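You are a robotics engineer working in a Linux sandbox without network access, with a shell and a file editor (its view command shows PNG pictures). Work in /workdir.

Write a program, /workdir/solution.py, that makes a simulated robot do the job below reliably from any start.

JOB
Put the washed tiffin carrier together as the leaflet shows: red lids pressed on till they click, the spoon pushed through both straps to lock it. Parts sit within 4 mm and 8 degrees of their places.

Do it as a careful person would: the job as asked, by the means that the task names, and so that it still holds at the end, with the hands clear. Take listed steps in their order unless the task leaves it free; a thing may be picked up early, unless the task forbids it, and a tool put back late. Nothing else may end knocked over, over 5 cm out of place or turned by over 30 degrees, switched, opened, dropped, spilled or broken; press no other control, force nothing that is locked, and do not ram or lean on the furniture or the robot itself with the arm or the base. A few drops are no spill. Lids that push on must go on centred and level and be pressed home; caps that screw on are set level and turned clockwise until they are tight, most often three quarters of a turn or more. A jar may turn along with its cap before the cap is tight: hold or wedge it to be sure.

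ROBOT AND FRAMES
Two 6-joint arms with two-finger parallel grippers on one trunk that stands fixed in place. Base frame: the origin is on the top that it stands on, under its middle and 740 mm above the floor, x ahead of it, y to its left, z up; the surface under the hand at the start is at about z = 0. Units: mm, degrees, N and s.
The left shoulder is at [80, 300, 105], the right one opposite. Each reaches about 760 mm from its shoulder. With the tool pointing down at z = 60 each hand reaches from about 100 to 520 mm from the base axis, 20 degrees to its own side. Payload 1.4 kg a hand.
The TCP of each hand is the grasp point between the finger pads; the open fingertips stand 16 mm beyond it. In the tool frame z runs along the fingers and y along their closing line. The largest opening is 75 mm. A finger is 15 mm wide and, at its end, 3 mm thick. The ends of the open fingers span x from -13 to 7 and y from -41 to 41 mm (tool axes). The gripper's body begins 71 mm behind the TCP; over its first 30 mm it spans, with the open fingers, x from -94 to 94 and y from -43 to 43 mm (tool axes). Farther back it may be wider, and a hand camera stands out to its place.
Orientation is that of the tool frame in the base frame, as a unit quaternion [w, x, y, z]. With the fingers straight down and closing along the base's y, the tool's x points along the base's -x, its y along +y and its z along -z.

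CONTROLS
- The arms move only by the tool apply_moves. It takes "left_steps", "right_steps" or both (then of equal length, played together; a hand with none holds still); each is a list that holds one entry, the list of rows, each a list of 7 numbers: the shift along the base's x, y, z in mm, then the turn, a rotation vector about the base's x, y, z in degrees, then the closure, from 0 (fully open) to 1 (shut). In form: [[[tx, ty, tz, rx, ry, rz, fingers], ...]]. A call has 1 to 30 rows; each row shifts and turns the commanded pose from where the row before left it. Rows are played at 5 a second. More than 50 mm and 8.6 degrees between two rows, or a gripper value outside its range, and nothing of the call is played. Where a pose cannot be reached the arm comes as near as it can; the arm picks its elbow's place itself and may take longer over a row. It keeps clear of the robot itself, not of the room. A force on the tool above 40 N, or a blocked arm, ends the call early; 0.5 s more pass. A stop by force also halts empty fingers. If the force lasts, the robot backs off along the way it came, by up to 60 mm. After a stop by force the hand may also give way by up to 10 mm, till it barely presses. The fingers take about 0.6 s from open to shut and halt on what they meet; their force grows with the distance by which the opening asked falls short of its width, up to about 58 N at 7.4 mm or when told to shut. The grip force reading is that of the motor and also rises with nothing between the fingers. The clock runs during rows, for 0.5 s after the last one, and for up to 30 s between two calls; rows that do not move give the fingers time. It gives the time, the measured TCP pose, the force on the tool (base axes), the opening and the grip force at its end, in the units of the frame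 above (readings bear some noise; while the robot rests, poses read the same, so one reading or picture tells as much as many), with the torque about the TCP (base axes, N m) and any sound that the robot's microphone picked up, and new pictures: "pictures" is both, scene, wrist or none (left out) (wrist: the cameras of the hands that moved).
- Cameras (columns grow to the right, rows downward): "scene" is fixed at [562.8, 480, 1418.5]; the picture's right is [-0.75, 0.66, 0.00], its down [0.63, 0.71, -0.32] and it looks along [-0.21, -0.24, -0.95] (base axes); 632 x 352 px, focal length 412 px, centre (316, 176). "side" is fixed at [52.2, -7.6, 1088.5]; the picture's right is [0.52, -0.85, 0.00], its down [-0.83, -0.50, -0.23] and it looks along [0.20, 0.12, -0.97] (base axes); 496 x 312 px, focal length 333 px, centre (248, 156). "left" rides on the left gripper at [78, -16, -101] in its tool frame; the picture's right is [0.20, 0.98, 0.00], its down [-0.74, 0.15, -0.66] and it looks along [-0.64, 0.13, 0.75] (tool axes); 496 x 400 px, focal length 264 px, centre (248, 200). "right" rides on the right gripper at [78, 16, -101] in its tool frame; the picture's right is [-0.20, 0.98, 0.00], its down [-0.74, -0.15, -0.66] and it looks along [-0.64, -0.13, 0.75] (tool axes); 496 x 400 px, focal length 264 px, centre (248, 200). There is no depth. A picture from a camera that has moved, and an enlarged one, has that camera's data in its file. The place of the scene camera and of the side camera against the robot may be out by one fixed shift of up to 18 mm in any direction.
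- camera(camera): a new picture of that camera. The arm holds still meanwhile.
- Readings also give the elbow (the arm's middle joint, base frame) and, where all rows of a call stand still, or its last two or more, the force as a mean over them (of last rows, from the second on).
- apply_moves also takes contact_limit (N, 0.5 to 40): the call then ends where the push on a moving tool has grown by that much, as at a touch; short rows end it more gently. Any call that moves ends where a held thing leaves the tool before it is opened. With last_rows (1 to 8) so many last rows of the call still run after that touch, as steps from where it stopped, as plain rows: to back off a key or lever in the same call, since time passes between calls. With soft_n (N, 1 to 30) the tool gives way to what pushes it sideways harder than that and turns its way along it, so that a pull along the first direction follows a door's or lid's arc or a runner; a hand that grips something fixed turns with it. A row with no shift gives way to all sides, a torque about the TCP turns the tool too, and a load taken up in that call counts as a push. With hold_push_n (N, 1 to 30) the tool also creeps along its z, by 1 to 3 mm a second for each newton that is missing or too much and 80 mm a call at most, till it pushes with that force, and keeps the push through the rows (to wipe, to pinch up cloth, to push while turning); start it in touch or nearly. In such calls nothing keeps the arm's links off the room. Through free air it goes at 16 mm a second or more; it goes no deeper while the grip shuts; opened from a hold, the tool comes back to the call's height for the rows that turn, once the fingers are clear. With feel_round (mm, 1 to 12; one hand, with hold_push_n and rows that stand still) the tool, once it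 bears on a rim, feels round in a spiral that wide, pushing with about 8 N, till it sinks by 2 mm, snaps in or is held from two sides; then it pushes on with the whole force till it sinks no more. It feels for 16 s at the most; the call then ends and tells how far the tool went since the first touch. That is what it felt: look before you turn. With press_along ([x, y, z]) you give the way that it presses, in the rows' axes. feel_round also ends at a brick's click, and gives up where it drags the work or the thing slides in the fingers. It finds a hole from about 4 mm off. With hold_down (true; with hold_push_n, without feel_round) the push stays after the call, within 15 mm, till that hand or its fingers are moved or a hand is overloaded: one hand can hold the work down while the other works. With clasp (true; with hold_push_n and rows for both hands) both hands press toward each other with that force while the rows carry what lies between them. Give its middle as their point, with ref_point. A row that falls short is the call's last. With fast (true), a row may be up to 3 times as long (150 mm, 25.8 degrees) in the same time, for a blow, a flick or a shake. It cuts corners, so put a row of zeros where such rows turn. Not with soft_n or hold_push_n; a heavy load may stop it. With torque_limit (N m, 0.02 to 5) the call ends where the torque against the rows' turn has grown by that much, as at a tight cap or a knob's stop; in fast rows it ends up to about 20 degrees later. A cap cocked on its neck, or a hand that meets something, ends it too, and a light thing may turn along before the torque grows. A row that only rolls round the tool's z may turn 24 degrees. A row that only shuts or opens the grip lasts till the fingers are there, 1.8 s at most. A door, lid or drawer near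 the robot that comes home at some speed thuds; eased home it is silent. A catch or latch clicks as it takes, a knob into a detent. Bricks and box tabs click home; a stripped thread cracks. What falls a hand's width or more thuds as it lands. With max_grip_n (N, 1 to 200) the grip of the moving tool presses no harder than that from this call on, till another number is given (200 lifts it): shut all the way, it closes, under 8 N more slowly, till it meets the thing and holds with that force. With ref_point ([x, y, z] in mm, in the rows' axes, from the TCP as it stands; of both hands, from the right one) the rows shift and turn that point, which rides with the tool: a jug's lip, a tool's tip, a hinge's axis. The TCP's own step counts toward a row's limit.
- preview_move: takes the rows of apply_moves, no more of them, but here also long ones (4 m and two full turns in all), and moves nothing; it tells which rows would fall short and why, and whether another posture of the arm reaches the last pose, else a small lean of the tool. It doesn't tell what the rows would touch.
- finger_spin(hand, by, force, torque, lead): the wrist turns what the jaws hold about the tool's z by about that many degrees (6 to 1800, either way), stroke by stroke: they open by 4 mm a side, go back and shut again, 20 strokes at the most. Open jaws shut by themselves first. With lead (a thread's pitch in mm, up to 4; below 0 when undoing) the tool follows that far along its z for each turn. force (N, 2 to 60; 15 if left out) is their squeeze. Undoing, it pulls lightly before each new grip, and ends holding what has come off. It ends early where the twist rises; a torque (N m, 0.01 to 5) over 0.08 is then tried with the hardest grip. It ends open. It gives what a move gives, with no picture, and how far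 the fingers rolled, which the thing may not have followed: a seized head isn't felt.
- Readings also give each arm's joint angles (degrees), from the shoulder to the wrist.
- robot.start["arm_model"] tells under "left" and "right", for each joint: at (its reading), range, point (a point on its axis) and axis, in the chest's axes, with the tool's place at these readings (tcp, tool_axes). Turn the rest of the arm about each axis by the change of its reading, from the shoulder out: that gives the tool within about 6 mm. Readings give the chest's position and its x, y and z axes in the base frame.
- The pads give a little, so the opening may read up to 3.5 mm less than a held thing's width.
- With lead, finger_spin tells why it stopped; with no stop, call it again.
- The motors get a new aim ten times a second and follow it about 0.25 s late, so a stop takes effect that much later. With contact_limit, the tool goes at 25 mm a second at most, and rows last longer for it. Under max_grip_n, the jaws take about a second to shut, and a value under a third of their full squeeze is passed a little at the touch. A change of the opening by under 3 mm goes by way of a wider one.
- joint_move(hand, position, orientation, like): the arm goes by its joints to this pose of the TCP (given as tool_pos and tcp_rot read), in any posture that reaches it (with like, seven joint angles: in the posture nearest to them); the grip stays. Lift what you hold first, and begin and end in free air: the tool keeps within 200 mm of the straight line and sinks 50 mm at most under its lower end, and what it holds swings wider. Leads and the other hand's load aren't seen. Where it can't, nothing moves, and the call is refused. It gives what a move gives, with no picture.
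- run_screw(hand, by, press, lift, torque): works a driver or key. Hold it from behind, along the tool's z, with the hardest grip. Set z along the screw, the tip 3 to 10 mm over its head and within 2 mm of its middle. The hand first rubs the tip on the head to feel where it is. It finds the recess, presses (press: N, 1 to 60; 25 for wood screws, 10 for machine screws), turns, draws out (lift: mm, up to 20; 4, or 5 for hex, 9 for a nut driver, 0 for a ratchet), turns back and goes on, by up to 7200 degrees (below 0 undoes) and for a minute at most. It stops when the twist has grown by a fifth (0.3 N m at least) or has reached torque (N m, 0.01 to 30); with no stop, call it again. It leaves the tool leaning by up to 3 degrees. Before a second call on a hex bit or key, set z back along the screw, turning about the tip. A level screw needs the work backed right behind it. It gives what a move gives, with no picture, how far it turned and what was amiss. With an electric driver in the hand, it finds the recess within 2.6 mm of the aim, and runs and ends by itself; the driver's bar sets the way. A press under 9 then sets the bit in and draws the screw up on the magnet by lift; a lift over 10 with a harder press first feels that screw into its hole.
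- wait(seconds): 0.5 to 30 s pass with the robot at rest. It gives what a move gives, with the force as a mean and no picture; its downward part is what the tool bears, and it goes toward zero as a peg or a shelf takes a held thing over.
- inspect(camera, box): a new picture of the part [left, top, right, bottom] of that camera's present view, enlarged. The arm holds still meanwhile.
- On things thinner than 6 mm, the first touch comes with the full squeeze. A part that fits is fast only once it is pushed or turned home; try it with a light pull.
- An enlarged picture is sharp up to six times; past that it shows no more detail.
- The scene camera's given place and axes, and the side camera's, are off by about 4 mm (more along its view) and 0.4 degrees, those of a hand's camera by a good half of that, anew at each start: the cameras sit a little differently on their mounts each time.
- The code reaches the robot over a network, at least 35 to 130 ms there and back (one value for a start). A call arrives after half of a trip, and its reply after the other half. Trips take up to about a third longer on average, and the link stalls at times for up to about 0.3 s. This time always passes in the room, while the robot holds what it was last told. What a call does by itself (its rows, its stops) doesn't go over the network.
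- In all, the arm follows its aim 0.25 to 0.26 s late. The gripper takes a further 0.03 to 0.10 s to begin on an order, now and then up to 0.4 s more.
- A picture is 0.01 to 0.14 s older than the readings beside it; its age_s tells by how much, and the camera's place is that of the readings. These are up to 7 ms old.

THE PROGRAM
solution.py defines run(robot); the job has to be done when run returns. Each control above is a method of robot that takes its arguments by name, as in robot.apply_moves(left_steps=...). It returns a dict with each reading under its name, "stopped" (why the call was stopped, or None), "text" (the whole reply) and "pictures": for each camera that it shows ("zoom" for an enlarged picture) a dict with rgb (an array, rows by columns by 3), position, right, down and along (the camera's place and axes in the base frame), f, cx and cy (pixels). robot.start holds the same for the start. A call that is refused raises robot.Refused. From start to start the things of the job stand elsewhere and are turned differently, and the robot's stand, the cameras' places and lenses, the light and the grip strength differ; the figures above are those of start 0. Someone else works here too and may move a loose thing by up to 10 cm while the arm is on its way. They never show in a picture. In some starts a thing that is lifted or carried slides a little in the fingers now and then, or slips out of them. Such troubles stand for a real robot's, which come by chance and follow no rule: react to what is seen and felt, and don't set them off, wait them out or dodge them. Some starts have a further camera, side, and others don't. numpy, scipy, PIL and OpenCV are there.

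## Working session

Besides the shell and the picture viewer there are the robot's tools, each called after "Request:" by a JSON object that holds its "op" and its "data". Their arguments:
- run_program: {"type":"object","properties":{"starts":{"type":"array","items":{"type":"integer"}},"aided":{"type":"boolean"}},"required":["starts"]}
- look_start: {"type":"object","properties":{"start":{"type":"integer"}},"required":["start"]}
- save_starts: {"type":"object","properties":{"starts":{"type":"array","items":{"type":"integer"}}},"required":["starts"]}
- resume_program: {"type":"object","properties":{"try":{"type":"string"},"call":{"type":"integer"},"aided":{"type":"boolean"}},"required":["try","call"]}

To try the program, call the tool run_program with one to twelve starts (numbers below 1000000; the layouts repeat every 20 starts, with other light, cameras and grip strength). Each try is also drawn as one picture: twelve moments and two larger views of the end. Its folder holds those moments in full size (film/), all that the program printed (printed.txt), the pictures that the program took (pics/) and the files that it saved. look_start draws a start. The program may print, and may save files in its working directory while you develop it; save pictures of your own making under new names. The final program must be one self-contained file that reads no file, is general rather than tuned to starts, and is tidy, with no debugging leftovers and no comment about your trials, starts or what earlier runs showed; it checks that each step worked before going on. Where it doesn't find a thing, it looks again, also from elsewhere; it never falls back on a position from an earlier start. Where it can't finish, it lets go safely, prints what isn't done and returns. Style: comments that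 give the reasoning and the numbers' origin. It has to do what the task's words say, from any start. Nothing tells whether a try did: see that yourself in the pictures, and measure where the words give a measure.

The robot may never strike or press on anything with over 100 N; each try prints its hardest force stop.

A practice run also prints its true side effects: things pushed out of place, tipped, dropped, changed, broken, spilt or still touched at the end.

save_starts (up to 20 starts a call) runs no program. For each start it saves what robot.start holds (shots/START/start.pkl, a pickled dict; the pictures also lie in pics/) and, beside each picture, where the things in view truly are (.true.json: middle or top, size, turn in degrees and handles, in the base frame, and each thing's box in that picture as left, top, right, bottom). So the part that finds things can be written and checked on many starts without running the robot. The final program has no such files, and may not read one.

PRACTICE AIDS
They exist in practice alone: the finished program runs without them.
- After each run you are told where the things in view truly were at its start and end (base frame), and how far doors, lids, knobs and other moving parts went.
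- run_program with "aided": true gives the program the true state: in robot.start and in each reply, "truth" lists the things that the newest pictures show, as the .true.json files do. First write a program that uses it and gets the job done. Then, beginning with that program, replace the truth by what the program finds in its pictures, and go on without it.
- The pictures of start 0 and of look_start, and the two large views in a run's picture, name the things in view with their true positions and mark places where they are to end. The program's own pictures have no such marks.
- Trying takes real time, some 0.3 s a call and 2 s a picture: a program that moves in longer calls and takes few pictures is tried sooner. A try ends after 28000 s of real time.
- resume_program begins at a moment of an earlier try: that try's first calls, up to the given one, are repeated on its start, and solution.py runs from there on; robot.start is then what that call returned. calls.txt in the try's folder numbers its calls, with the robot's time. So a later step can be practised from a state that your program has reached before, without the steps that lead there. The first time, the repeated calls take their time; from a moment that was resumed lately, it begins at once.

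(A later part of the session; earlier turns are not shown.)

```bash
cd /workdir && wc -l src/*.py && cat src/e_arm.py src/f_cell.py
```

```text
   161 src/a_geometry.py
   217 src/b_shapes0.py
   210 src/b_shapes1.py
   231 src/c_vision.py
   107 src/d_kinds.py
    72 src/d_overview.py
   184 src/d_planning0.py
   170 src/d_tracking.py
    82 src/e_arm.py
   283 src/f_cell.py
   217 src/g_finding.py
   482 src/h_handling.py
   134 src/i_job.py
    93 src/z_debug.py
  2643 total

# ======================================================================================
# The arms
# ======================================================================================

WIDE_OPEN = 75.0
# Upright over its foot, an arm hides little from the cameras and is out of the other's way.
REST = np.array([0.0, -15, 50, 25, 90, 0])
FOLDED = np.array([0.0, -32, 100, 62, 90, 0])  # the same for an arm that holds a part, which stays low
WOBBLE = np.array([0.6, 0.6, 0.6, 0.2, 0.2, 0.2])  # what fixed joint offsets leave unexplained (mm, degrees)
STICKING = np.array([0.1, 0.2, 0.2, 0.5, 0.5, 0.5])  # degrees by which friction holds each joint back
MOST_SAG = 2.0  # degrees; more than a joint gives under the weight of arm and part


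class Trouble(Exception):
    """A step didn't go as planned."""


class Lost(Trouble):
    """A part isn't where it was believed to be."""

    def __init__(self, part):
        super().__init__(f"the {part.kind.name} isn't where it was")
        self.part = part


class Missing(Exception):
    """A part can't be found at all."""


class Arm:
    """One arm: what it reads, what it was last told (`aim`), and what the filter makes of it."""

    def __init__(self, name, belief, reply):
        self.name, self.side, self.belief = name, SIDE[name], belief
        # The readings are off most at the wrist: the tool is said to lie 2 to 6 degrees from them.
        self.links = belief.add(Links(self.side, self.joints_in(reply)), 0.6, 0.6, 0.6, 3.5, 1.6, 2.5, 3, 3, 3, 0.7, 0.7)
        self.tool = belief.add(Node(self.links, np.eye(4)), *WOBBLE)
        self.camera = belief.add(Node(self.tool, camera_mount(self.side)), 1.3, 1.3, 2.8, 0.2, 0.2, 0.2)
        self.aim, self.sag, self.opening, self.held = self.joints, np.zeros(6), WIDE_OPEN, None
        self.note(reply)

    @property
    def joints(self):
        return self.links.joints

    def joints_in(self, reply):
        """The tool's pose is read more finely than the joint angles, so these are worked out from it."""
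        w, x, y, z = reply[f"{self.name}_tcp_rot"]
        joints = joints_for(self.side, pose(reply[f"{self.name}_tool_pos"], Rotation.from_quat([x, y, z, w]).as_matrix()))
        listed = np.delete(reply[f"{self.name}_joint angles"], 2)
        return joints if np.abs(joints - listed).max() < 1.5 else listed

    def note(self, reply):
        joints = self.joints_in(reply)
        moved = norm((joints - self.joints) * MM_PER_DEGREE)
        self.links.set_joints(joints)
        if moved > 1.5:
            # The offsets are learnt with the fingers pointing down, and hold less well far from that.
            tilt = 180 - lean_of(self.links.pose)
            self.belief.fade(self.tool, np.exp(-(moved + 20) / 300), WOBBLE * np.interp(tilt, (35, 60), (1, 3.5)))
        self.width = reply[f"{self.name}_grip_width"]
        self.force = np.array(reply[f"{self.name}_contact_force"])

    def joints_to(self, tool):
        """The readings at which the tool truly has this pose."""
        return joints_for(self.side, inverse(self.links.mount) @ tool @ inverse(self.tool.local)) - self.links.offsets

    def miss(self, tool, point):
        """How far a point of the tool is from where this pose has it, and the turn that is missing."""
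        here = self.tool.pose
        return carry(tool, point) - carry(here, point), rotation_vector(tool[:3, :3] @ here[:3, :3].T)

    def fingers(self):
        return [Placed(FINGERS[s], self.tool.pose @ pose((0, s * self.width / 2, 0))) for s in BOTH]

    def rods(self):
        rods = link_rods(self.side, self.joints + self.links.offsets)
        return [Rod(*carry(self.links.mount, [a, b]), radius) for a, b, radius in rods]

    def solids(self):
        return self.rods() + self.fingers() + [Placed(PALMS[self.side], self.tool.pose)]

# ======================================================================================
# Moving and looking
# ======================================================================================

CLUTTER = 64.0  # a hand on its way stays above this level, in case a thing has been moved unseen
FIT_FLOOR = variances(0.15, 0.15, 0.15, 0.06, 0.06, 0.06)  # the shapes are no truer than this
SEEN = 0.62  # a part counts as seen if this share of its outline lies on edges
IN_VIEW = 0.3  # a picture that shows less of a part's outline can't tell that it has moved
PUSHED = variances(8, 8, 0, 0, 0, 8)  # how far a part may have been pushed along the table unseen


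class Cell:
    """The robot and what it believes of the things around it."""

    def __init__(self, robot):
        self.robot, self.belief = robot, Belief()
        self.arms = [Arm(name, self.belief, robot.start) for name in SIDE]
        self.parts, self.trays, self.room, self.stand = [], [], None, stand_solids()
        self.lenses = {name: Picture(data) for name, data in robot.start["pictures"].items()}
        self.heard, self.hazards = "", []
        for arm in self.arms:
            self.see_fingers(arm, self.lenses[arm.name])

    def other(self, arm):
        return self.arms[arm is self.arms[0]]

    def note(self, reply):
        for arm in self.arms:
            arm.note(reply)
        self.heard += f" {reply.get('heard') or ''}"

    # ---- what is in the way

    def solids(self, without=()):
        """The room and the parts, save those that ride on the given nodes."""
        room = [Placed(solid, thing.pose) for thing in [self.room, *self.trays] if thing for solid in thing.shape.solids]
        parts = [part.solid for part in self.parts if not any(part.rides_on(node) for node in without)]
        return self.stand + [POLE_ZONE] + room + parts + self.hazards

    def reach(self, arm, opening, without=(), load=None, extra=(), alone=False):
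        """`alone` plans as if the other arm were at rest."""
        solids = self.solids([arm.tool, *without]) + list(extra) + ([] if alone else self.other(arm).solids())
        return Reach(arm.side, arm.links.offsets, arm.links.mount, solids, opening, load)

    def reach_on_the_way(self, arm, alone=False):
        load = None
        if arm.held:
            load = np.column_stack([carry(arm.held.local, arm.held.kind.balls[:, :3]), arm.held.kind.balls[:, 3]])
        return self.reach(arm, max(arm.width, arm.opening), load=load, alone=alone)

    # ---- moving

    def play(self, arm, postures, **options):
        """Command these postures one after the other, a row each. Returns why it ended early, if it did."""
        closure = float(np.clip(1 - arm.opening / WIDE_OPEN, 0, 1))
        tools = tool_pose(arm.side, np.array([arm.aim, *postures]))
        turns = rotation_vector(tools[1:, :3, :3] @ np.swapaxes(tools[:-1, :3, :3], 1, 2))
        rows = [[*step, closure] for step in np.hstack([np.diff(tools[:, :3, 3], axis=0), turns]).round(4).tolist()]
        for first in range(0, len(rows), 30):
            try:
                reply = self.robot.apply_moves(**{f"{arm.name}_steps": [rows[first:first + 30]]}, **options)
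            except self.robot.Refused as refusal:
                raise Trouble(f"the robot refused a move: {refusal}")
            self.note(reply)
            ended = reply["stopped"] or next((key for key in reply if "out of reach" in key), None)
            # After a stop the rows count from where the arm is.
            arm.aim = arm.joints if ended else postures[:first + 30][-1]
            if ended and arm.held:
                self.pause()  # if the part has slipped out, the fingers need a moment to show it
            if arm.held and not arm.held.kind.fills(arm.width):
                part, arm.held = arm.held, None
                self.belief.hand_over(part, None)
                raise Lost(part)
            if ended:
                return ended

    def pause(self):
        self.note(self.robot.wait(seconds=0.5))

    def set_opening(self, arm, opening):
        arm.opening = min(opening, WIDE_OPEN)
        self.play(arm, [arm.aim, arm.aim])

    def travel(self, arm, goal):
        """Go to a posture by a free way."""
        if norm((goal - arm.joints) * MM_PER_DEGREE) < 15:
            return
        reach = self.reach_on_the_way(arm)
        reach.obstacles = Obstacles(reach.obstacles.solids + [Hull(corners((-2e3, 2e3), (-2e3, 2e3), (-9, CLUTTER - ROOMY)))])
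        way = reach.route(arm.joints, goal)
        if way is None:
            raise Trouble(f"no free way for the {arm.name} arm")
        postures = []
        for a, b in zip(way, way[1:]):
            # Rows stay well under 50 mm and 8.6 degrees, and are shorter where there is little room.
            # They are halved at either end, and a row of rest follows, lest the trailing arm cut the corner.
            joints = np.linspace(a, b, 11)
            pace = np.clip(reach.clearance(joints[1:-1]).mean() / ROOMY, 0.3, 0.8 if arm.held else 1.0)
            tools = tool_pose(arm.side, joints)
            steps = inverse(tools[:-1]) @ tools[1:]
            count = int(10 * max(norm(steps[:, :3, 3]).max() / 44, norm(rotation_vector(steps)).max() / 7.8) / pace) + 1
            shares = np.append(np.arange(count) + 0.5, [count, count]) / count
            postures += list(a + shares[:, None] * (b - a) + arm.sag)
        ended = self.play(arm, postures)
        if ended:
            raise Trouble(f"the {arm.name} arm was stopped on its way: {ended}")

    def rest(self, arm):
        posture = FOLDED if arm.held else REST
        if norm((arm.joints - posture) * MM_PER_DEGREE) > 60:
            self.travel(arm, posture)

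    def glide(self, arm, tool, point=(0, 0, 0), slack=0.3, **options):
        """Make a short move toward a true pose of the tool, so that above all `point` gets to its place.

        The wrist's joints stick most, and each of their jerks throws the tool a millimetre off. So
        they stay as they are while they are right within `slack` degrees, and the three big joints
        make up for that. Each joint is aimed ahead by its friction; what is then left is taken for sag.
        """
        exact = arm.joints_to(tool)
        if joint_room(exact) < -4:
            raise Trouble(f"the {arm.name} arm can't reach that far")
        start = arm.joints
        moving = np.abs(exact - start) > [0, 0, 0, slack, slack, slack]
        goal = np.where(moving, exact, start)
        places = carry(tool_pose(arm.side, np.vstack([exact, goal + np.eye(4, 6, -1)])), [point])[:, 0]
        goal[:3] += np.linalg.solve((places[2:] - places[1]).T, places[0] - places[1])
        ahead = np.clip((goal - start) * [0.25, 0.25, 0.25, 9, 9, 9], -STICKING, STICKING)
        step = step_between(*tool_pose(arm.side, np.array([start, goal])))
        count = int(max(norm(step[:3]) / 8, norm(step[3:]) / 4)) + 1
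        ended = self.play(arm, list(np.linspace(start, goal, count + 1)[1:] + ahead + arm.sag), **options)
        if not ended and norm(arm.force) < 8:
            arm.sag = np.clip(arm.sag + 0.4 * moving * (goal - arm.joints), -MOST_SAG, MOST_SAG)
        return ended

    def settle(self, arm, tool, tolerance, point=(0, 0, 0), slack=0.5, tries=6):
        """Glide till a point of the tool is within the tolerance of its place; its height counts half."""
        for _ in range(tries):
            shift, turn = arm.miss(tool, point)
            if norm(shift * (1, 1, 0.5)) < tolerance and norm(turn) < 1.6 * slack:
                return
            ended = self.glide(arm, tool, point, slack)
            if ended:
                raise Trouble(f"the {arm.name} hand was stopped: {ended}")

    # ---- looking

    def snap(self, name, box=None):
        if box is None:
            return Picture(self.robot.camera(camera=name)["pictures"][name])
        return Picture(self.robot.inspect(camera=name, box=[int(side) for side in box])["pictures"]["zoom"])

    def photograph(self, arm, *parts, settled=False, focus=None):
        """A picture of these parts, or of what is near a focus, enlarged to about two pixels a millimetre."""
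        if not settled:
            self.pause()
        lens, size = self.lenses[arm.name], np.array(self.lenses[arm.name].rgb.shape[1::-1])
        points = np.vstack([carry(part.pose, part.shape.points[::5]) for part in parts])
        if focus is not None:
            points = np.vstack([focus, points[norm(points - focus) < 125]])
        points = carry(inverse(arm.camera.pose), points)
        distance = max(points[:, 2].min(), 50)
        doubt = max(np.sqrt(np.trace(self.belief.doubt(part, arm.camera)[:3, :3])) for part in parts)
        low, high = np.clip(bounds_of(lens.pixels(points), (12 + 2 * doubt) * lens.f / distance), 0, size)
        share = max(((high - low) / size).max(), lens.f / distance / 2.2)
        if share > 0.75:
            return self.snap(arm.name)
        corner = np.clip((low + high - share * size) / 2, 0, size * (1 - share))
        return self.snap(arm.name, [*corner, *(corner + share * size)])

    def blockers(self, camera, part):
        """The solids that may stand between a camera and a part, in the camera's axes."""
        solids = self.stand + [other.solid for other in self.parts if other is not part]
        if self.room and part is not self.room:
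            solids.append(Placed(self.room.shape.solids[0], self.room.pose))  # the leaflet
        for arm in self.arms:
            solids += arm.fingers() + [Placed(RAIL, arm.tool.pose)] if camera.rides_on(arm.camera) else arm.solids()
        low, high = np.array([solid.bounds for solid in solids]).transpose(1, 0, 2)
        ends = carry(part.pose, bounds_of(part.shape.points))
        near = segment_gap((low + high) / 2, camera.place, ends.mean(axis=0)) < (norm(high - low) + norm(ends[1] - ends[0])) / 2
        back = inverse(camera.pose)
        return [(solid, back) for solid, chosen in zip(solids, near) if chosen]

    def see_fingers(self, arm, picture):
        """The fingers' outline tells how the camera sits on its mount."""
        guess, doubt = self.belief.relative(arm.tool, arm.camera)[0], self.belief.doubt(arm.tool, arm.camera) + FIT_FLOOR
        fit = fit_pose(picture, finger_edges(arm.width, arm.side), guess, doubt)
        if fit and fit.support > 0.45:
            self.belief.learn(arm.tool, arm.camera, fit.in_camera, fit.information, doubt)

    def see(self, picture, camera, part, play=None, loose=None, enough=SEEN):
        """Fit a part in a picture and learn from it. Returns the fit, or None if the part isn't there.

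        If it doesn't fit well where it should be, it (or `loose`, on which it rides) may have
        shifted by `play`, a covariance in that one's axes.
        """
        def holds(fit, support):
            return bool(fit) and fit.support >= support and fit.surprise < 30

        (guess, sway), blockers = self.belief.relative(part, camera), self.blockers(camera, part)
        doubt = self.belief.doubt(part, camera) + FIT_FLOOR
        fit = fit_pose(picture, part.shape, guess, doubt, blockers)
        if play is not None and not (holds(fit, 0.85) and fit.surprise < 10) and self.in_view(picture, camera, part) > IN_VIEW:
            sway = sway[:, (loose or part).slot]
            more = doubt + sway @ play @ sway.T
            wider = fit_pose(picture, part.shape, guess, more, blockers)
            # With this much freedom an outline always finds more to lie on, so it has to fit clearly better.
            to_beat = fit.score + (0.15 if holds(fit, enough) else 0.09) if fit else 0.0
            if holds(wider, enough + 0.03) and wider.count >= 45 and wider.score > to_beat:
                self.belief.loosen(loose or part, play)
                fit, doubt = wider, more
        if not holds(fit, enough):
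            return None
        self.belief.learn(part, camera, fit.in_camera, fit.information, doubt)
        part.confirmed = True
        return fit

    def viewpoints(self, arm, spot, distances=(210, 290, 400), slopes=(20, 35, 50, 65, 80)):
        """Free postures from which the hand's camera has a spot in view, just beyond the fingertips or beside what they hold."""
        tools = []
        for heading, slope, aside in itertools.product(range(0, 360, 20), slopes, (0, -24, 24) if arm.held else [0]):
            # The camera looks 41 degrees ahead of the fingers; they leave its view free up to 8 degrees short of that.
            turn = hand_turn(heading + aside, 69 - slope)
            sight = rotation((0, 0, heading)) @ rotation((0, slope, 0)) @ [1, 0, 0]
            tools += [shifted(turn, spot - distance * sight - (turn @ arm.camera.local)[:3, 3]) for distance in distances]
        reach = self.reach_on_the_way(arm)
        tools = np.array(tools)
        tools = tools[(tools[:, 2, 3] > CLUTTER + 25) & (reach.room(reach.joints(tools)) > 6)]
        joints = reach.joints(tools)
        return joints[reach.clearance(joints) > 26]

    def in_view(self, picture, camera, part):
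        """The share of a part's outline that a picture should show."""
        in_camera = self.belief.relative(part, camera)[0]
        shown = Outline(picture, part.shape, in_camera, self.blockers(camera, part)).count
        return shown / max(len(part.shape.edges_seen_from(inverse(in_camera)[:3, 3])[0]), 1)

    def sights(self, arm, part, views):
        """For each posture: the share of a part that the hand's camera would see, and the camera's place in the part's axes."""
        shares, eyes, present = [], [], arm.joints
        for joints in views:
            arm.links.set_joints(joints)
            shares.append(self.in_view(self.lenses[arm.name], arm.camera, part))
            eyes.append(carry(inverse(part.pose), arm.camera.place))
        arm.links.set_joints(present)
        return np.array(shares), np.reshape(eyes, (-1, 3))

    def views_of(self, arm, part, near):
        """Postures from which a part shows well and from close by, the best first; `near` is where the arm goes next."""
        tool, reach = tool_pose(arm.side, near), self.reach_on_the_way(arm)
        back = unit(tool[:3, 0] * (1, 1, 0))
        views = joints_for(arm.side, np.array([shifted(tool, far * back + up * UP)
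                                               for far in (50, 100, 160) for up in (-30, 0, 40)]))
        views = views[reach.room(views) > 2]
        views = np.vstack([views[reach.clearance(views) > 20], self.viewpoints(arm, carry(part.pose, (0, 0, part.kind.height / 2)))])
        views = views[np.argsort(norm((views - near) * MM_PER_DEGREE))[:60]]
        shares, eyes = self.sights(arm, part, views)
        worths = np.minimum(shares, 0.75) - norm((views - near) * MM_PER_DEGREE) / 3000 - norm(eyes) / 2000
        return views[[k for k in np.argsort(-worths) if shares[k] > 0.2]]

    def calibrate(self, arm, frame):
        """Look at the frame and what stands round it from very different postures."""
        views = self.viewpoints(arm, carry(frame.pose, (0, 0, 60)), (270, 350, 430))
        taken = [views[np.argmin(norm((views - np.median(views, axis=0)) * MM_PER_DEGREE))]]
        # Should the frame have been moved since the survey, that mustn't be taken for an error of the cameras.
        self.belief.loosen(frame, variances(20, 20, 0, 0, 0, 10))
        sightings = 0
        for attempt in range(7):
            self.travel(arm, taken[-1])
            self.pause()
            picture = self.snap(arm.name)
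            if self.see(picture, arm.camera, frame, PUSHED):
                sightings += 1
                for part in self.parts if sightings > 1 else ():
                    near = part.kind.radius and norm(part.place - arm.camera.place) < 450
                    if part is not frame and near and self.in_view(picture, arm.camera, part) > 0.7:
                        self.see(picture, arm.camera, part, PUSHED, enough=0.7)
            if sightings == 4 or attempt - sightings >= 2:
                break
            taken.append(views[np.argmax(norm(views[:, None] - taken).min(axis=1))])
        if sightings < 2:
            raise Lost(frame)
```

```bash
cd /workdir && cat src/g_finding.py src/i_job.py
```

```text
# A find must show some likeness to its kind; more if any small ring or straight edge resembles it.
LIKE = {POT: 0.72, SPOON: 0.78, HANDLE: 0.62}
# Large things are looked for first: a tin's well looks much like a pot, and so does a red lid.
GROUPS = ((YELLOW_TRAY,), (CREAM_TRAY,), (FRAME, TWO_WELL_TIN, GROOVED_TIN, FLAT_LID, KNOB_LID),
          (POT_LID, LONG_DIVIDER, SHORT_DIVIDER, HANDLE), (POT, SPOON))
# Outward turns of an arm, times its bearings (upright, stretched up, folded), in which it may wait for a survey.
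STANDBY = np.array([(-out, *bearing) for out in (0, 45, 90, -30)
                    for bearing in (REST[1:], (-10, 50, -30, 90, 90), (-10, 50, -30, 90, -90), FOLDED[1:])])
FIXTURES = {LONG_DIVIDER: HOLDER, SHORT_DIVIDER: HOLDER, SPOON: RESTS}


def far_or_near(in_camera):
    """The doubt of a thing's pose along the line of sight, from a camera whose height is off by about 12 mm."""
    sight = np.append(unit(inverse(in_camera)[:3, 3]), [0, 0, 0])
    return 12 ** 2 * np.outer(sight, sight)


class Finding(Cell):
    """The cell with its ways to find things of which it doesn't know where they are."""

    def __init__(self, robot):
        super().__init__(robot)
        # The fixed cameras may be out by a shift of up to 18 mm, and by 4 mm and 0.4 degrees more.
        self.posts = {name: self.belief.add(Node(None, lens.frame), 11, 11, 12, 0.4, 0.4, 0.4)
                      for name, lens in self.lenses.items() if name not in SIDE}
        self.missing, self.mirages = [], []

    def floor_at(self, spots):
        """The level of the table or tray at these spots, and how far they are from a tray's rim."""
        inside = np.max([(tray.shape.bounds[1, :2] - np.abs(carry(inverse(tray.pose), spots)[..., :2])).min(axis=-1)
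                         for tray in self.trays], axis=0)
        return TRAY_FLOOR * (inside > 0), np.abs(inside - 2) - 2

    def overlook(self, camera, pictures, area):
        """The plan view from a camera, and a node for the axes of that view."""
        for picture in pictures:
            picture.frame = camera.pose
        view = plan_view(pictures, area)
        return view, Node(camera, inverse(camera.pose) @ view.frame)

    def scan(self, name, spots):
        """A fixed camera's plan view of these spots, from pictures enlarged to nearly a pixel a millimetre."""
        lens, camera = self.snap(name), self.posts[name]
        seen, size = carry(inverse(camera.pose), spots), np.array([lens.width, lens.height])
        pixels, pictures = lens.pixels(seen), [lens]
        pixels = pixels[lens.inside(pixels, 0)]
        if len(pixels):
            tile = size * np.clip(lens.f / np.median(seen[:, 2]) / 0.9, 1 / 6, 1)
            low, high = bounds_of(pixels, 8)
            counts = np.ceil((high - low) / tile / 0.95).astype(int)
            for step in np.ndindex(*counts):
                share = np.where(counts > 1, step / np.maximum(counts - 1, 1), 0.5)
                corner = np.clip(low + (high - low - tile) * share, 0, size - tile)
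                if ((pixels > corner) & (pixels < corner + tile)).all(axis=1).mean() > 0.006:
                    pictures.append(self.snap(name, [*corner, *(corner + tile)]))
        return self.overlook(camera, pictures, bounds_of(spots[:, :2], 20))

    def judge(self, view, camera, kind, place):
        """Fit a thing of this kind near a place, if most of it would show."""
        part, back = Part(kind, None, place), inverse(view.frame)
        if self.in_view(view, camera, part) < 0.55:
            return None
        if kind.circle and kind.period:
            part.local = max((place @ upright(0, 0, 0, yaw) for yaw in range(0, kind.period, 6)),
                             key=lambda turned: Outline(view, kind.shape, back @ turned).lie(view, 2.5))
        doubt = variances(2.5, 2.5, 3 if kind is SPOON else 1, 0.4, 0.4, 3 if kind.period else 0.1) + far_or_near(back @ part.pose)
        return fit_pose(view, kind.shape, back @ part.pose, doubt, self.blockers(camera, part), 600)

    def detect(self, view, camera, kinds):
        """The best finds of these kinds (each as often as it is listed), as kinds and fits.

        Two things can't stand in one place, so the better of two such finds rules the other out.
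        """
        standing = [(part.kind, part.pose) for part in (self.parts if self.room else self.trays) if part.parent is None and part.kind.radius]
        finds = []
        for kind in dict.fromkeys(kinds):
            own, fits = view.only(kind.colour), []
            for place in likely_places(own, kind, TRAY_FLOOR / 2 + (kind is SPOON) * SPOON_REST):
                if self.room:
                    place[2, 3] += self.floor_at(place[:3, 3])[0] - TRAY_FLOOR / 2
                walled = self.room and self.room.solid.distance(carry(place, [30 * UP]))[0] < 10
                refuted = any(other is kind and norm(place[:2, 3] - at.place[:2]) < 20 for other, at in self.mirages)
                if len(fits) < kinds.count(kind) + (11 if kind.circle else 6) and not (
                        walled or refuted or any(overlap(kind, place, *other) for other in standing)):
                    fits += filter(None, [self.judge(own, camera, kind, place)])
            finds += [(kind, fit) for fit in fits if fit.likeness > LIKE.get(kind, 0.56)]
        wanted, result = list(kinds), []
        for kind, fit in sorted(finds, key=lambda find: -find[1].likeness):
            if kind in wanted and not any(overlap(kind, view.frame @ fit.in_camera, *other) for other in standing):
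                wanted.remove(kind)
                standing.append((kind, view.frame @ fit.in_camera))
                result.append((kind, fit))
        return result

    def enter_find(self, part, camera, fit):
        """Believe a part to stand on the table where a fit has it."""
        place = camera.pose @ fit.in_camera
        floor = self.floor_at(place[:3, 3])[0] if self.room else 0.0
        on_rests = part.kind is SPOON
        self.belief.reset(part, None, upright(*place[:2, 3], floor + on_rests * SPOON_REST, yaw_of(place)),
                          100, 100, 5 if on_rests else 0.2, 0.1, 0.1, 30 if part.kind.period else 0.1)
        # Such a small picture tells the direction well, but the distance hardly at all.
        noise = variances(1, 1, 1, 2, 2, 1) + 4 * far_or_near(fit.in_camera)
        self.belief.assume(part, camera, fit.in_camera, np.linalg.solve(np.eye(6) + fit.information @ noise, fit.information))

    def take_in(self, view, camera):
        """Look for the missing parts in a plan view; the trays first, since they tell where the room is."""
        for group in GROUPS:
            kinds = [part.kind for part in self.missing if part.kind in group]
            for kind, fit in self.detect(view, camera, kinds) if self.room or group in GROUPS[:2] else ():
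                part = next(part for part in self.missing if part.kind is kind)
                self.enter_find(part, camera, fit)
                self.missing.remove(part)
                self.hazards = [] if kind is FRAME else self.hazards
                self.parts += [other for other in self.everything if other.rides_on(part) and self.room]
                self.trays += [part] * (not self.room)
                view.frame = camera.pose
                say("found", kind.name, part.place.round(), round(yaw_of(part.pose)), round(fit.likeness, 2))
            if len(self.trays) == 2 and not self.room:
                yellow, cream = self.trays
                yaw = np.mean([wrapped(yaw_of(tray.pose), 90) for tray in self.trays])
                corner = upright(*(yellow.place + cream.place) / 2, yaw) @ pose(-BETWEEN_TRAYS)
                self.room = Part(ROOM, yellow, inverse(yellow.pose) @ corner)

    def stand_by(self, camera, spots, weights):
        """Take the arms to where they hide least of these spots from a camera. Returns which spots show."""
        shown = np.ones(len(spots), bool)
        for arm in self.arms:
            # A held part stays low. Turning outward has to wait till the walls are known.
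            postures = STANDBY[3::4] if arm.held else STANDBY if self.room else STANDBY[:4]
            postures = postures[self.reach_on_the_way(arm).clearance(postures) > ROOMY]
            present, hidden = arm.joints, []
            for joints in (*postures, present):
                arm.links.set_joints(joints)
                hidden.append(Shape(*arm.solids()).hides(spots, camera.place))
            costs = np.array(hidden) @ weights + norm((np.vstack([postures, present]) - present) * MM_PER_DEGREE) / 500
            best = int(np.argmin(costs))
            if best < len(postures):
                self.travel(arm, postures[best])
            shown &= ~hidden[best]
        return shown

    def sweep(self, spot):
        """Look round a spot with the hand camera that gets the best view from above."""
        for arm in sorted(self.arms, key=lambda arm: (bool(arm.held), -arm.side * spot[1])):
            self.rest(self.other(arm))
            views = self.viewpoints(arm, spot, (260, 330, 400), (50, 65, 80))
            if len(views):
                heights = (tool_pose(arm.side, views) @ arm.camera.local)[:, 2, 3]
                self.travel(arm, views[np.argmax(np.minimum(heights, 300) - norm((views - arm.joints) * MM_PER_DEGREE) / 10)])
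                self.pause()
                return self.take_in(*self.overlook(arm.camera, [self.snap(arm.name)] * 2, bounds_of(spot[None, :2], 200)))

    def search(self, near=None, hands=True):
        """Search for the missing parts on the whole table, or round a place.

        Each fixed camera looks twice, the second time at what the arms hid. Then the hands' cameras look.
        """
        spots = np.array([(x, y, 20.0) for x in np.arange(*TABLE[:, 0], 20) for y in np.arange(*TABLE[:, 1], 20)])
        if near is not None:
            spots = spots[norm((spots - near)[:, :2]) < 200]
        likely = np.exp(-(norm((spots - ((330, 0, 0) if near is None else near))[:, :2]) / (520 if near is None else 130)) ** 4)
        for name, camera in self.posts.items():
            weights = likely
            for _ in range(3 if near is None else 2):
                if self.missing and weights.max() > 0.3:
                    weights = np.where(self.stand_by(camera, spots, weights), 0.1 * weights, weights)
                    self.take_in(*self.scan(name, spots))
        if hands and self.room:
            likely = likely * (self.room.solid.distance(spots) > 15)
            while self.missing and likely.max() > 0.5:
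                spot = spots[np.argmax(likely)]
                likely = likely * (norm(spots - spot) > (150 if near is None else 95))
                self.sweep(spot)

    def survey(self, kinds):
        """Find the room and all the things in it."""
        self.missing = [self.belief.add(Part(kind, None, np.eye(4)), *np.zeros(6)) for kind in kinds]
        self.everything = self.missing + [self.belief.add(Part(FIXTURES[part.kind], part, np.eye(4)), *np.zeros(6))
                                          for part in self.missing if part.kind in FIXTURES]
        for arm in self.arms:
            self.rest(arm)
        self.search(hands=False)
        if not self.room:
            raise Trouble("the trays aren't seen")

    def leave_fixtures(self, part):
        for other in self.everything:
            if other.parent is part and other.kind in FIXTURES.values():
                self.belief.hand_over(other, None)

    def refind(self, part):
        """Search for a part that isn't where it was believed to be; what stands on it has gone with it."""
        for arm in self.arms:
            self.rest(arm)
        self.leave_fixtures(part)
        self.belief.hand_over(part, None)
        if not part.confirmed:
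            self.mirages.append((part.kind, Node(self.room, inverse(self.room.pose) @ part.pose)))
        if part.kind is FRAME:  # it is tall, and may be anywhere within 10 cm
            self.hazards = [Placed(Hull(corners((-150, 150), (-150, 150), (0, STRAP_TOP))), upright(*part.place))]
        self.parts = [other for other in self.parts if not other.rides_on(part)]
        self.missing.append(part)
        self.search(part.place)

    def known(self, kind):
        """The parts of a kind that stand on the table, after a search if none is known."""
        for attempt in range(3):
            parts = [part for part in self.parts if part.kind is kind and part.parent is None]
            if parts:
                return parts
            if attempt:
                self.mirages = []  # a close look may have been wrong to rule a place out
            if attempt < 2:
                self.search()
        raise Missing(f"the {kind.name} isn't found")

# ======================================================================================
# The job
# ======================================================================================

THINGS = (YELLOW_TRAY, CREAM_TRAY, FRAME, TWO_WELL_TIN, TWO_WELL_TIN, GROOVED_TIN, *[POT] * 4, *[POT_LID] * 4,
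          LONG_DIVIDER, SHORT_DIVIDER, FLAT_LID, KNOB_LID, HANDLE, SPOON)
HANDLE_LEVEL = 163.0  # the top of the knob, on which the handle's plate lies


def follow_leaflet(frame, put):
    """Go through the leaflet's steps. `put` fills a seat, and returns the part that is then in it."""
    def tier(kind, below):
        step = 4.0 if below is frame else below.kind.height - TIN_FOOT
        level = below.place[2] - frame.place[2] + step
        # A tin's prongs have to take the straps between them, and then its foot has to nest.
        gates = (6,) if kind is KNOB_LID else (STRAP_TOP - level - (kind.height - 14), 6)
        return put(Seat(kind, below, (0, 0, step), gates, 1.6, STRAP_TOP + 10 - level, frame))

    def fill(tin):
        pots = [put(Seat(POT, tin, (0, side * WELL, TIN_FLOOR), (3,), 2.2, 65)) for side in BOTH]
        for pot in pots:
            put(Seat(POT_LID, pot, (0, 0, POT_HEIGHT - POT_LID_SKIRT), (8,), 1.2, clicks=True))
        return tin

    deep = tier(GROOVED_TIN, fill(tier(TWO_WELL_TIN, frame)))
    floor = (0, 0, TIN_FLOOR)
    put(Grooves(LONG_DIVIDER, deep, floor, (GROOVE_TOP - TIN_FLOOR,), 0.7, 72, early=9))
    put(Grooves(SHORT_DIVIDER, deep, floor, (DIVIDER_HEIGHT, DIVIDER_HEIGHT / 2), 0.7, 72, yaw=90, early=6))
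    put(Seat(FLAT_LID, deep, (0, 0, TIN_FLOOR + DIVIDER_HEIGHT), (25, 3), 1.9, 55))
    tier(KNOB_LID, fill(tier(TWO_WELL_TIN, deep)))
    put(Seat(HANDLE, frame, (0, 0, HANDLE_LEVEL), (STRAP_TOP - HANDLE_LEVEL, 3), 1.6, 35))
    gates = [strap - SPOON_TIP - Windows.HOME for strap in (STRAP_OUT, -STRAP_IN)]
    put(Windows(SPOON, frame, (0, 0, (WINDOW_LOW + WINDOW_HIGH) / 2), gates, 1.5, gates[0] + 22))


class Job(Handling):
    def clear_hands(self):
        """Open the empty hands that are down among the things, and raise them."""
        for arm in self.arms:
            if arm.tool.place[2] < 260:
                if not arm.held and arm.opening < arm.width + 1:
                    self.set_opening(arm, arm.width + LET_GO)
                self.withdraw(arm, 40)

    def persist(self, step, *arguments):
        """Do a step; if something goes amiss, find out how things stand now and do it again."""
        trouble = None
        for attempt in range(8):
            try:
                if trouble:
                    self.clear_hands()
                    if isinstance(trouble, Lost):
                        self.refind(trouble.part)
                    elif attempt % 2 == 0:
                        self.put_down()
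                return step(*arguments)
            except Trouble as error:
                trouble = error
                say("TROUBLE", error)
        raise trouble

    def put_down(self):
        """Stand a held part on the table, so that it can be taken anew."""
        for arm in self.arms:
            if arm.held:
                part = arm.held
                seats = (self.table_seat(part.kind, place) for place in self.stands(part))
                seat = next((seat for seat in seats if self.rate_seat(arm, seat, inverse(part.local)[None]).max() > 0), None)
                if seat is None:
                    raise Trouble(f"there is no place to put the {part.kind.name} down")
                self.place(arm, seat)

    def put(self, seat):
        def step():
            if seat.base.footing in self.missing:
                self.known(FRAME)
            arm = next((arm for arm in self.arms if arm.held), None)
            askew = seat.part in self.parts and seat.part.parent is seat.base
            self.place(arm or self.fetch(seat, [seat.part] if askew else self.known(seat.kind)), seat)
            return seat.part

        return self.persist(step)

    def learn_arm(self, arm):
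        frame = self.known(FRAME)[0]
        self.rest(self.other(arm))
        self.calibrate(arm, frame)
        return frame

    def rehearse(self, place, tolls):
        """What the hardest step would lack if the frame stood at this place. `tolls` holds one for each kind and arm."""
        def put(seat):
            if seat.kind in tolls:
                eases = [(self.rate_seat(arm, seat, seat.kind.grips) - seat.kind.costs).max() for arm in self.arms]
                lacks.append(AMPLE * (seat.kind is not LONG_DIVIDER) - max(eases - tolls[seat.kind]))  # it passes close by a strap anywhere
            self.parts.append(Part(seat.kind, seat.base, inverse(seat.base.pose) @ seat.pose @ seat.on_way(seat.way, 0)))
            return self.parts[-1]

        real, self.parts, lacks = self.parts, [Part(FRAME, None, place)], [0.0]
        follow_leaflet(self.parts[0], put)
        self.parts = real
        say("rehearse", place[:3, 3], round(yaw_of(place)), np.array(lacks))
        return max(lacks)

    def site_frame(self):
        """Leave the frame where it stands, unless a later step would be hard or out of reach there."""
        self.put_down()
        frame, tolls = self.known(FRAME)[0], {}
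        # Small parts are easily passed from hand to hand; for a large one there may be no room on the table.
        for kind in (TWO_WELL_TIN, GROOVED_TIN, KNOB_LID, LONG_DIVIDER, SHORT_DIVIDER, HANDLE, SPOON):
            takes = self.rate_picks(self.known(kind)[0]).max(axis=(1, 2)) > 0
            tolls[kind] = np.where(takes, 0, 6 if kind.circle else 0.5)
        lack = self.rehearse(frame.pose, tolls)
        if lack > AMPLE / 2:
            self.move_aside(frame, lambda place: self.rehearse(place, tolls), lack - 1.5)
        return frame

    def prepare(self):
        self.survey(THINGS)
        for arm in self.arms:
            self.persist(self.learn_arm, arm)
        return self.persist(self.site_frame)

    def assemble(self, frame):
        follow_leaflet(frame, self.put)
        for arm in self.arms:
            self.rest(arm)

    def give_up(self):
        """Leave the hands empty and clear, as far as that can be done."""
        for step in (self.clear_hands, self.put_down, *[functools.partial(self.rest, arm) for arm in self.arms]):
            with contextlib.suppress(Trouble):
                step()
```

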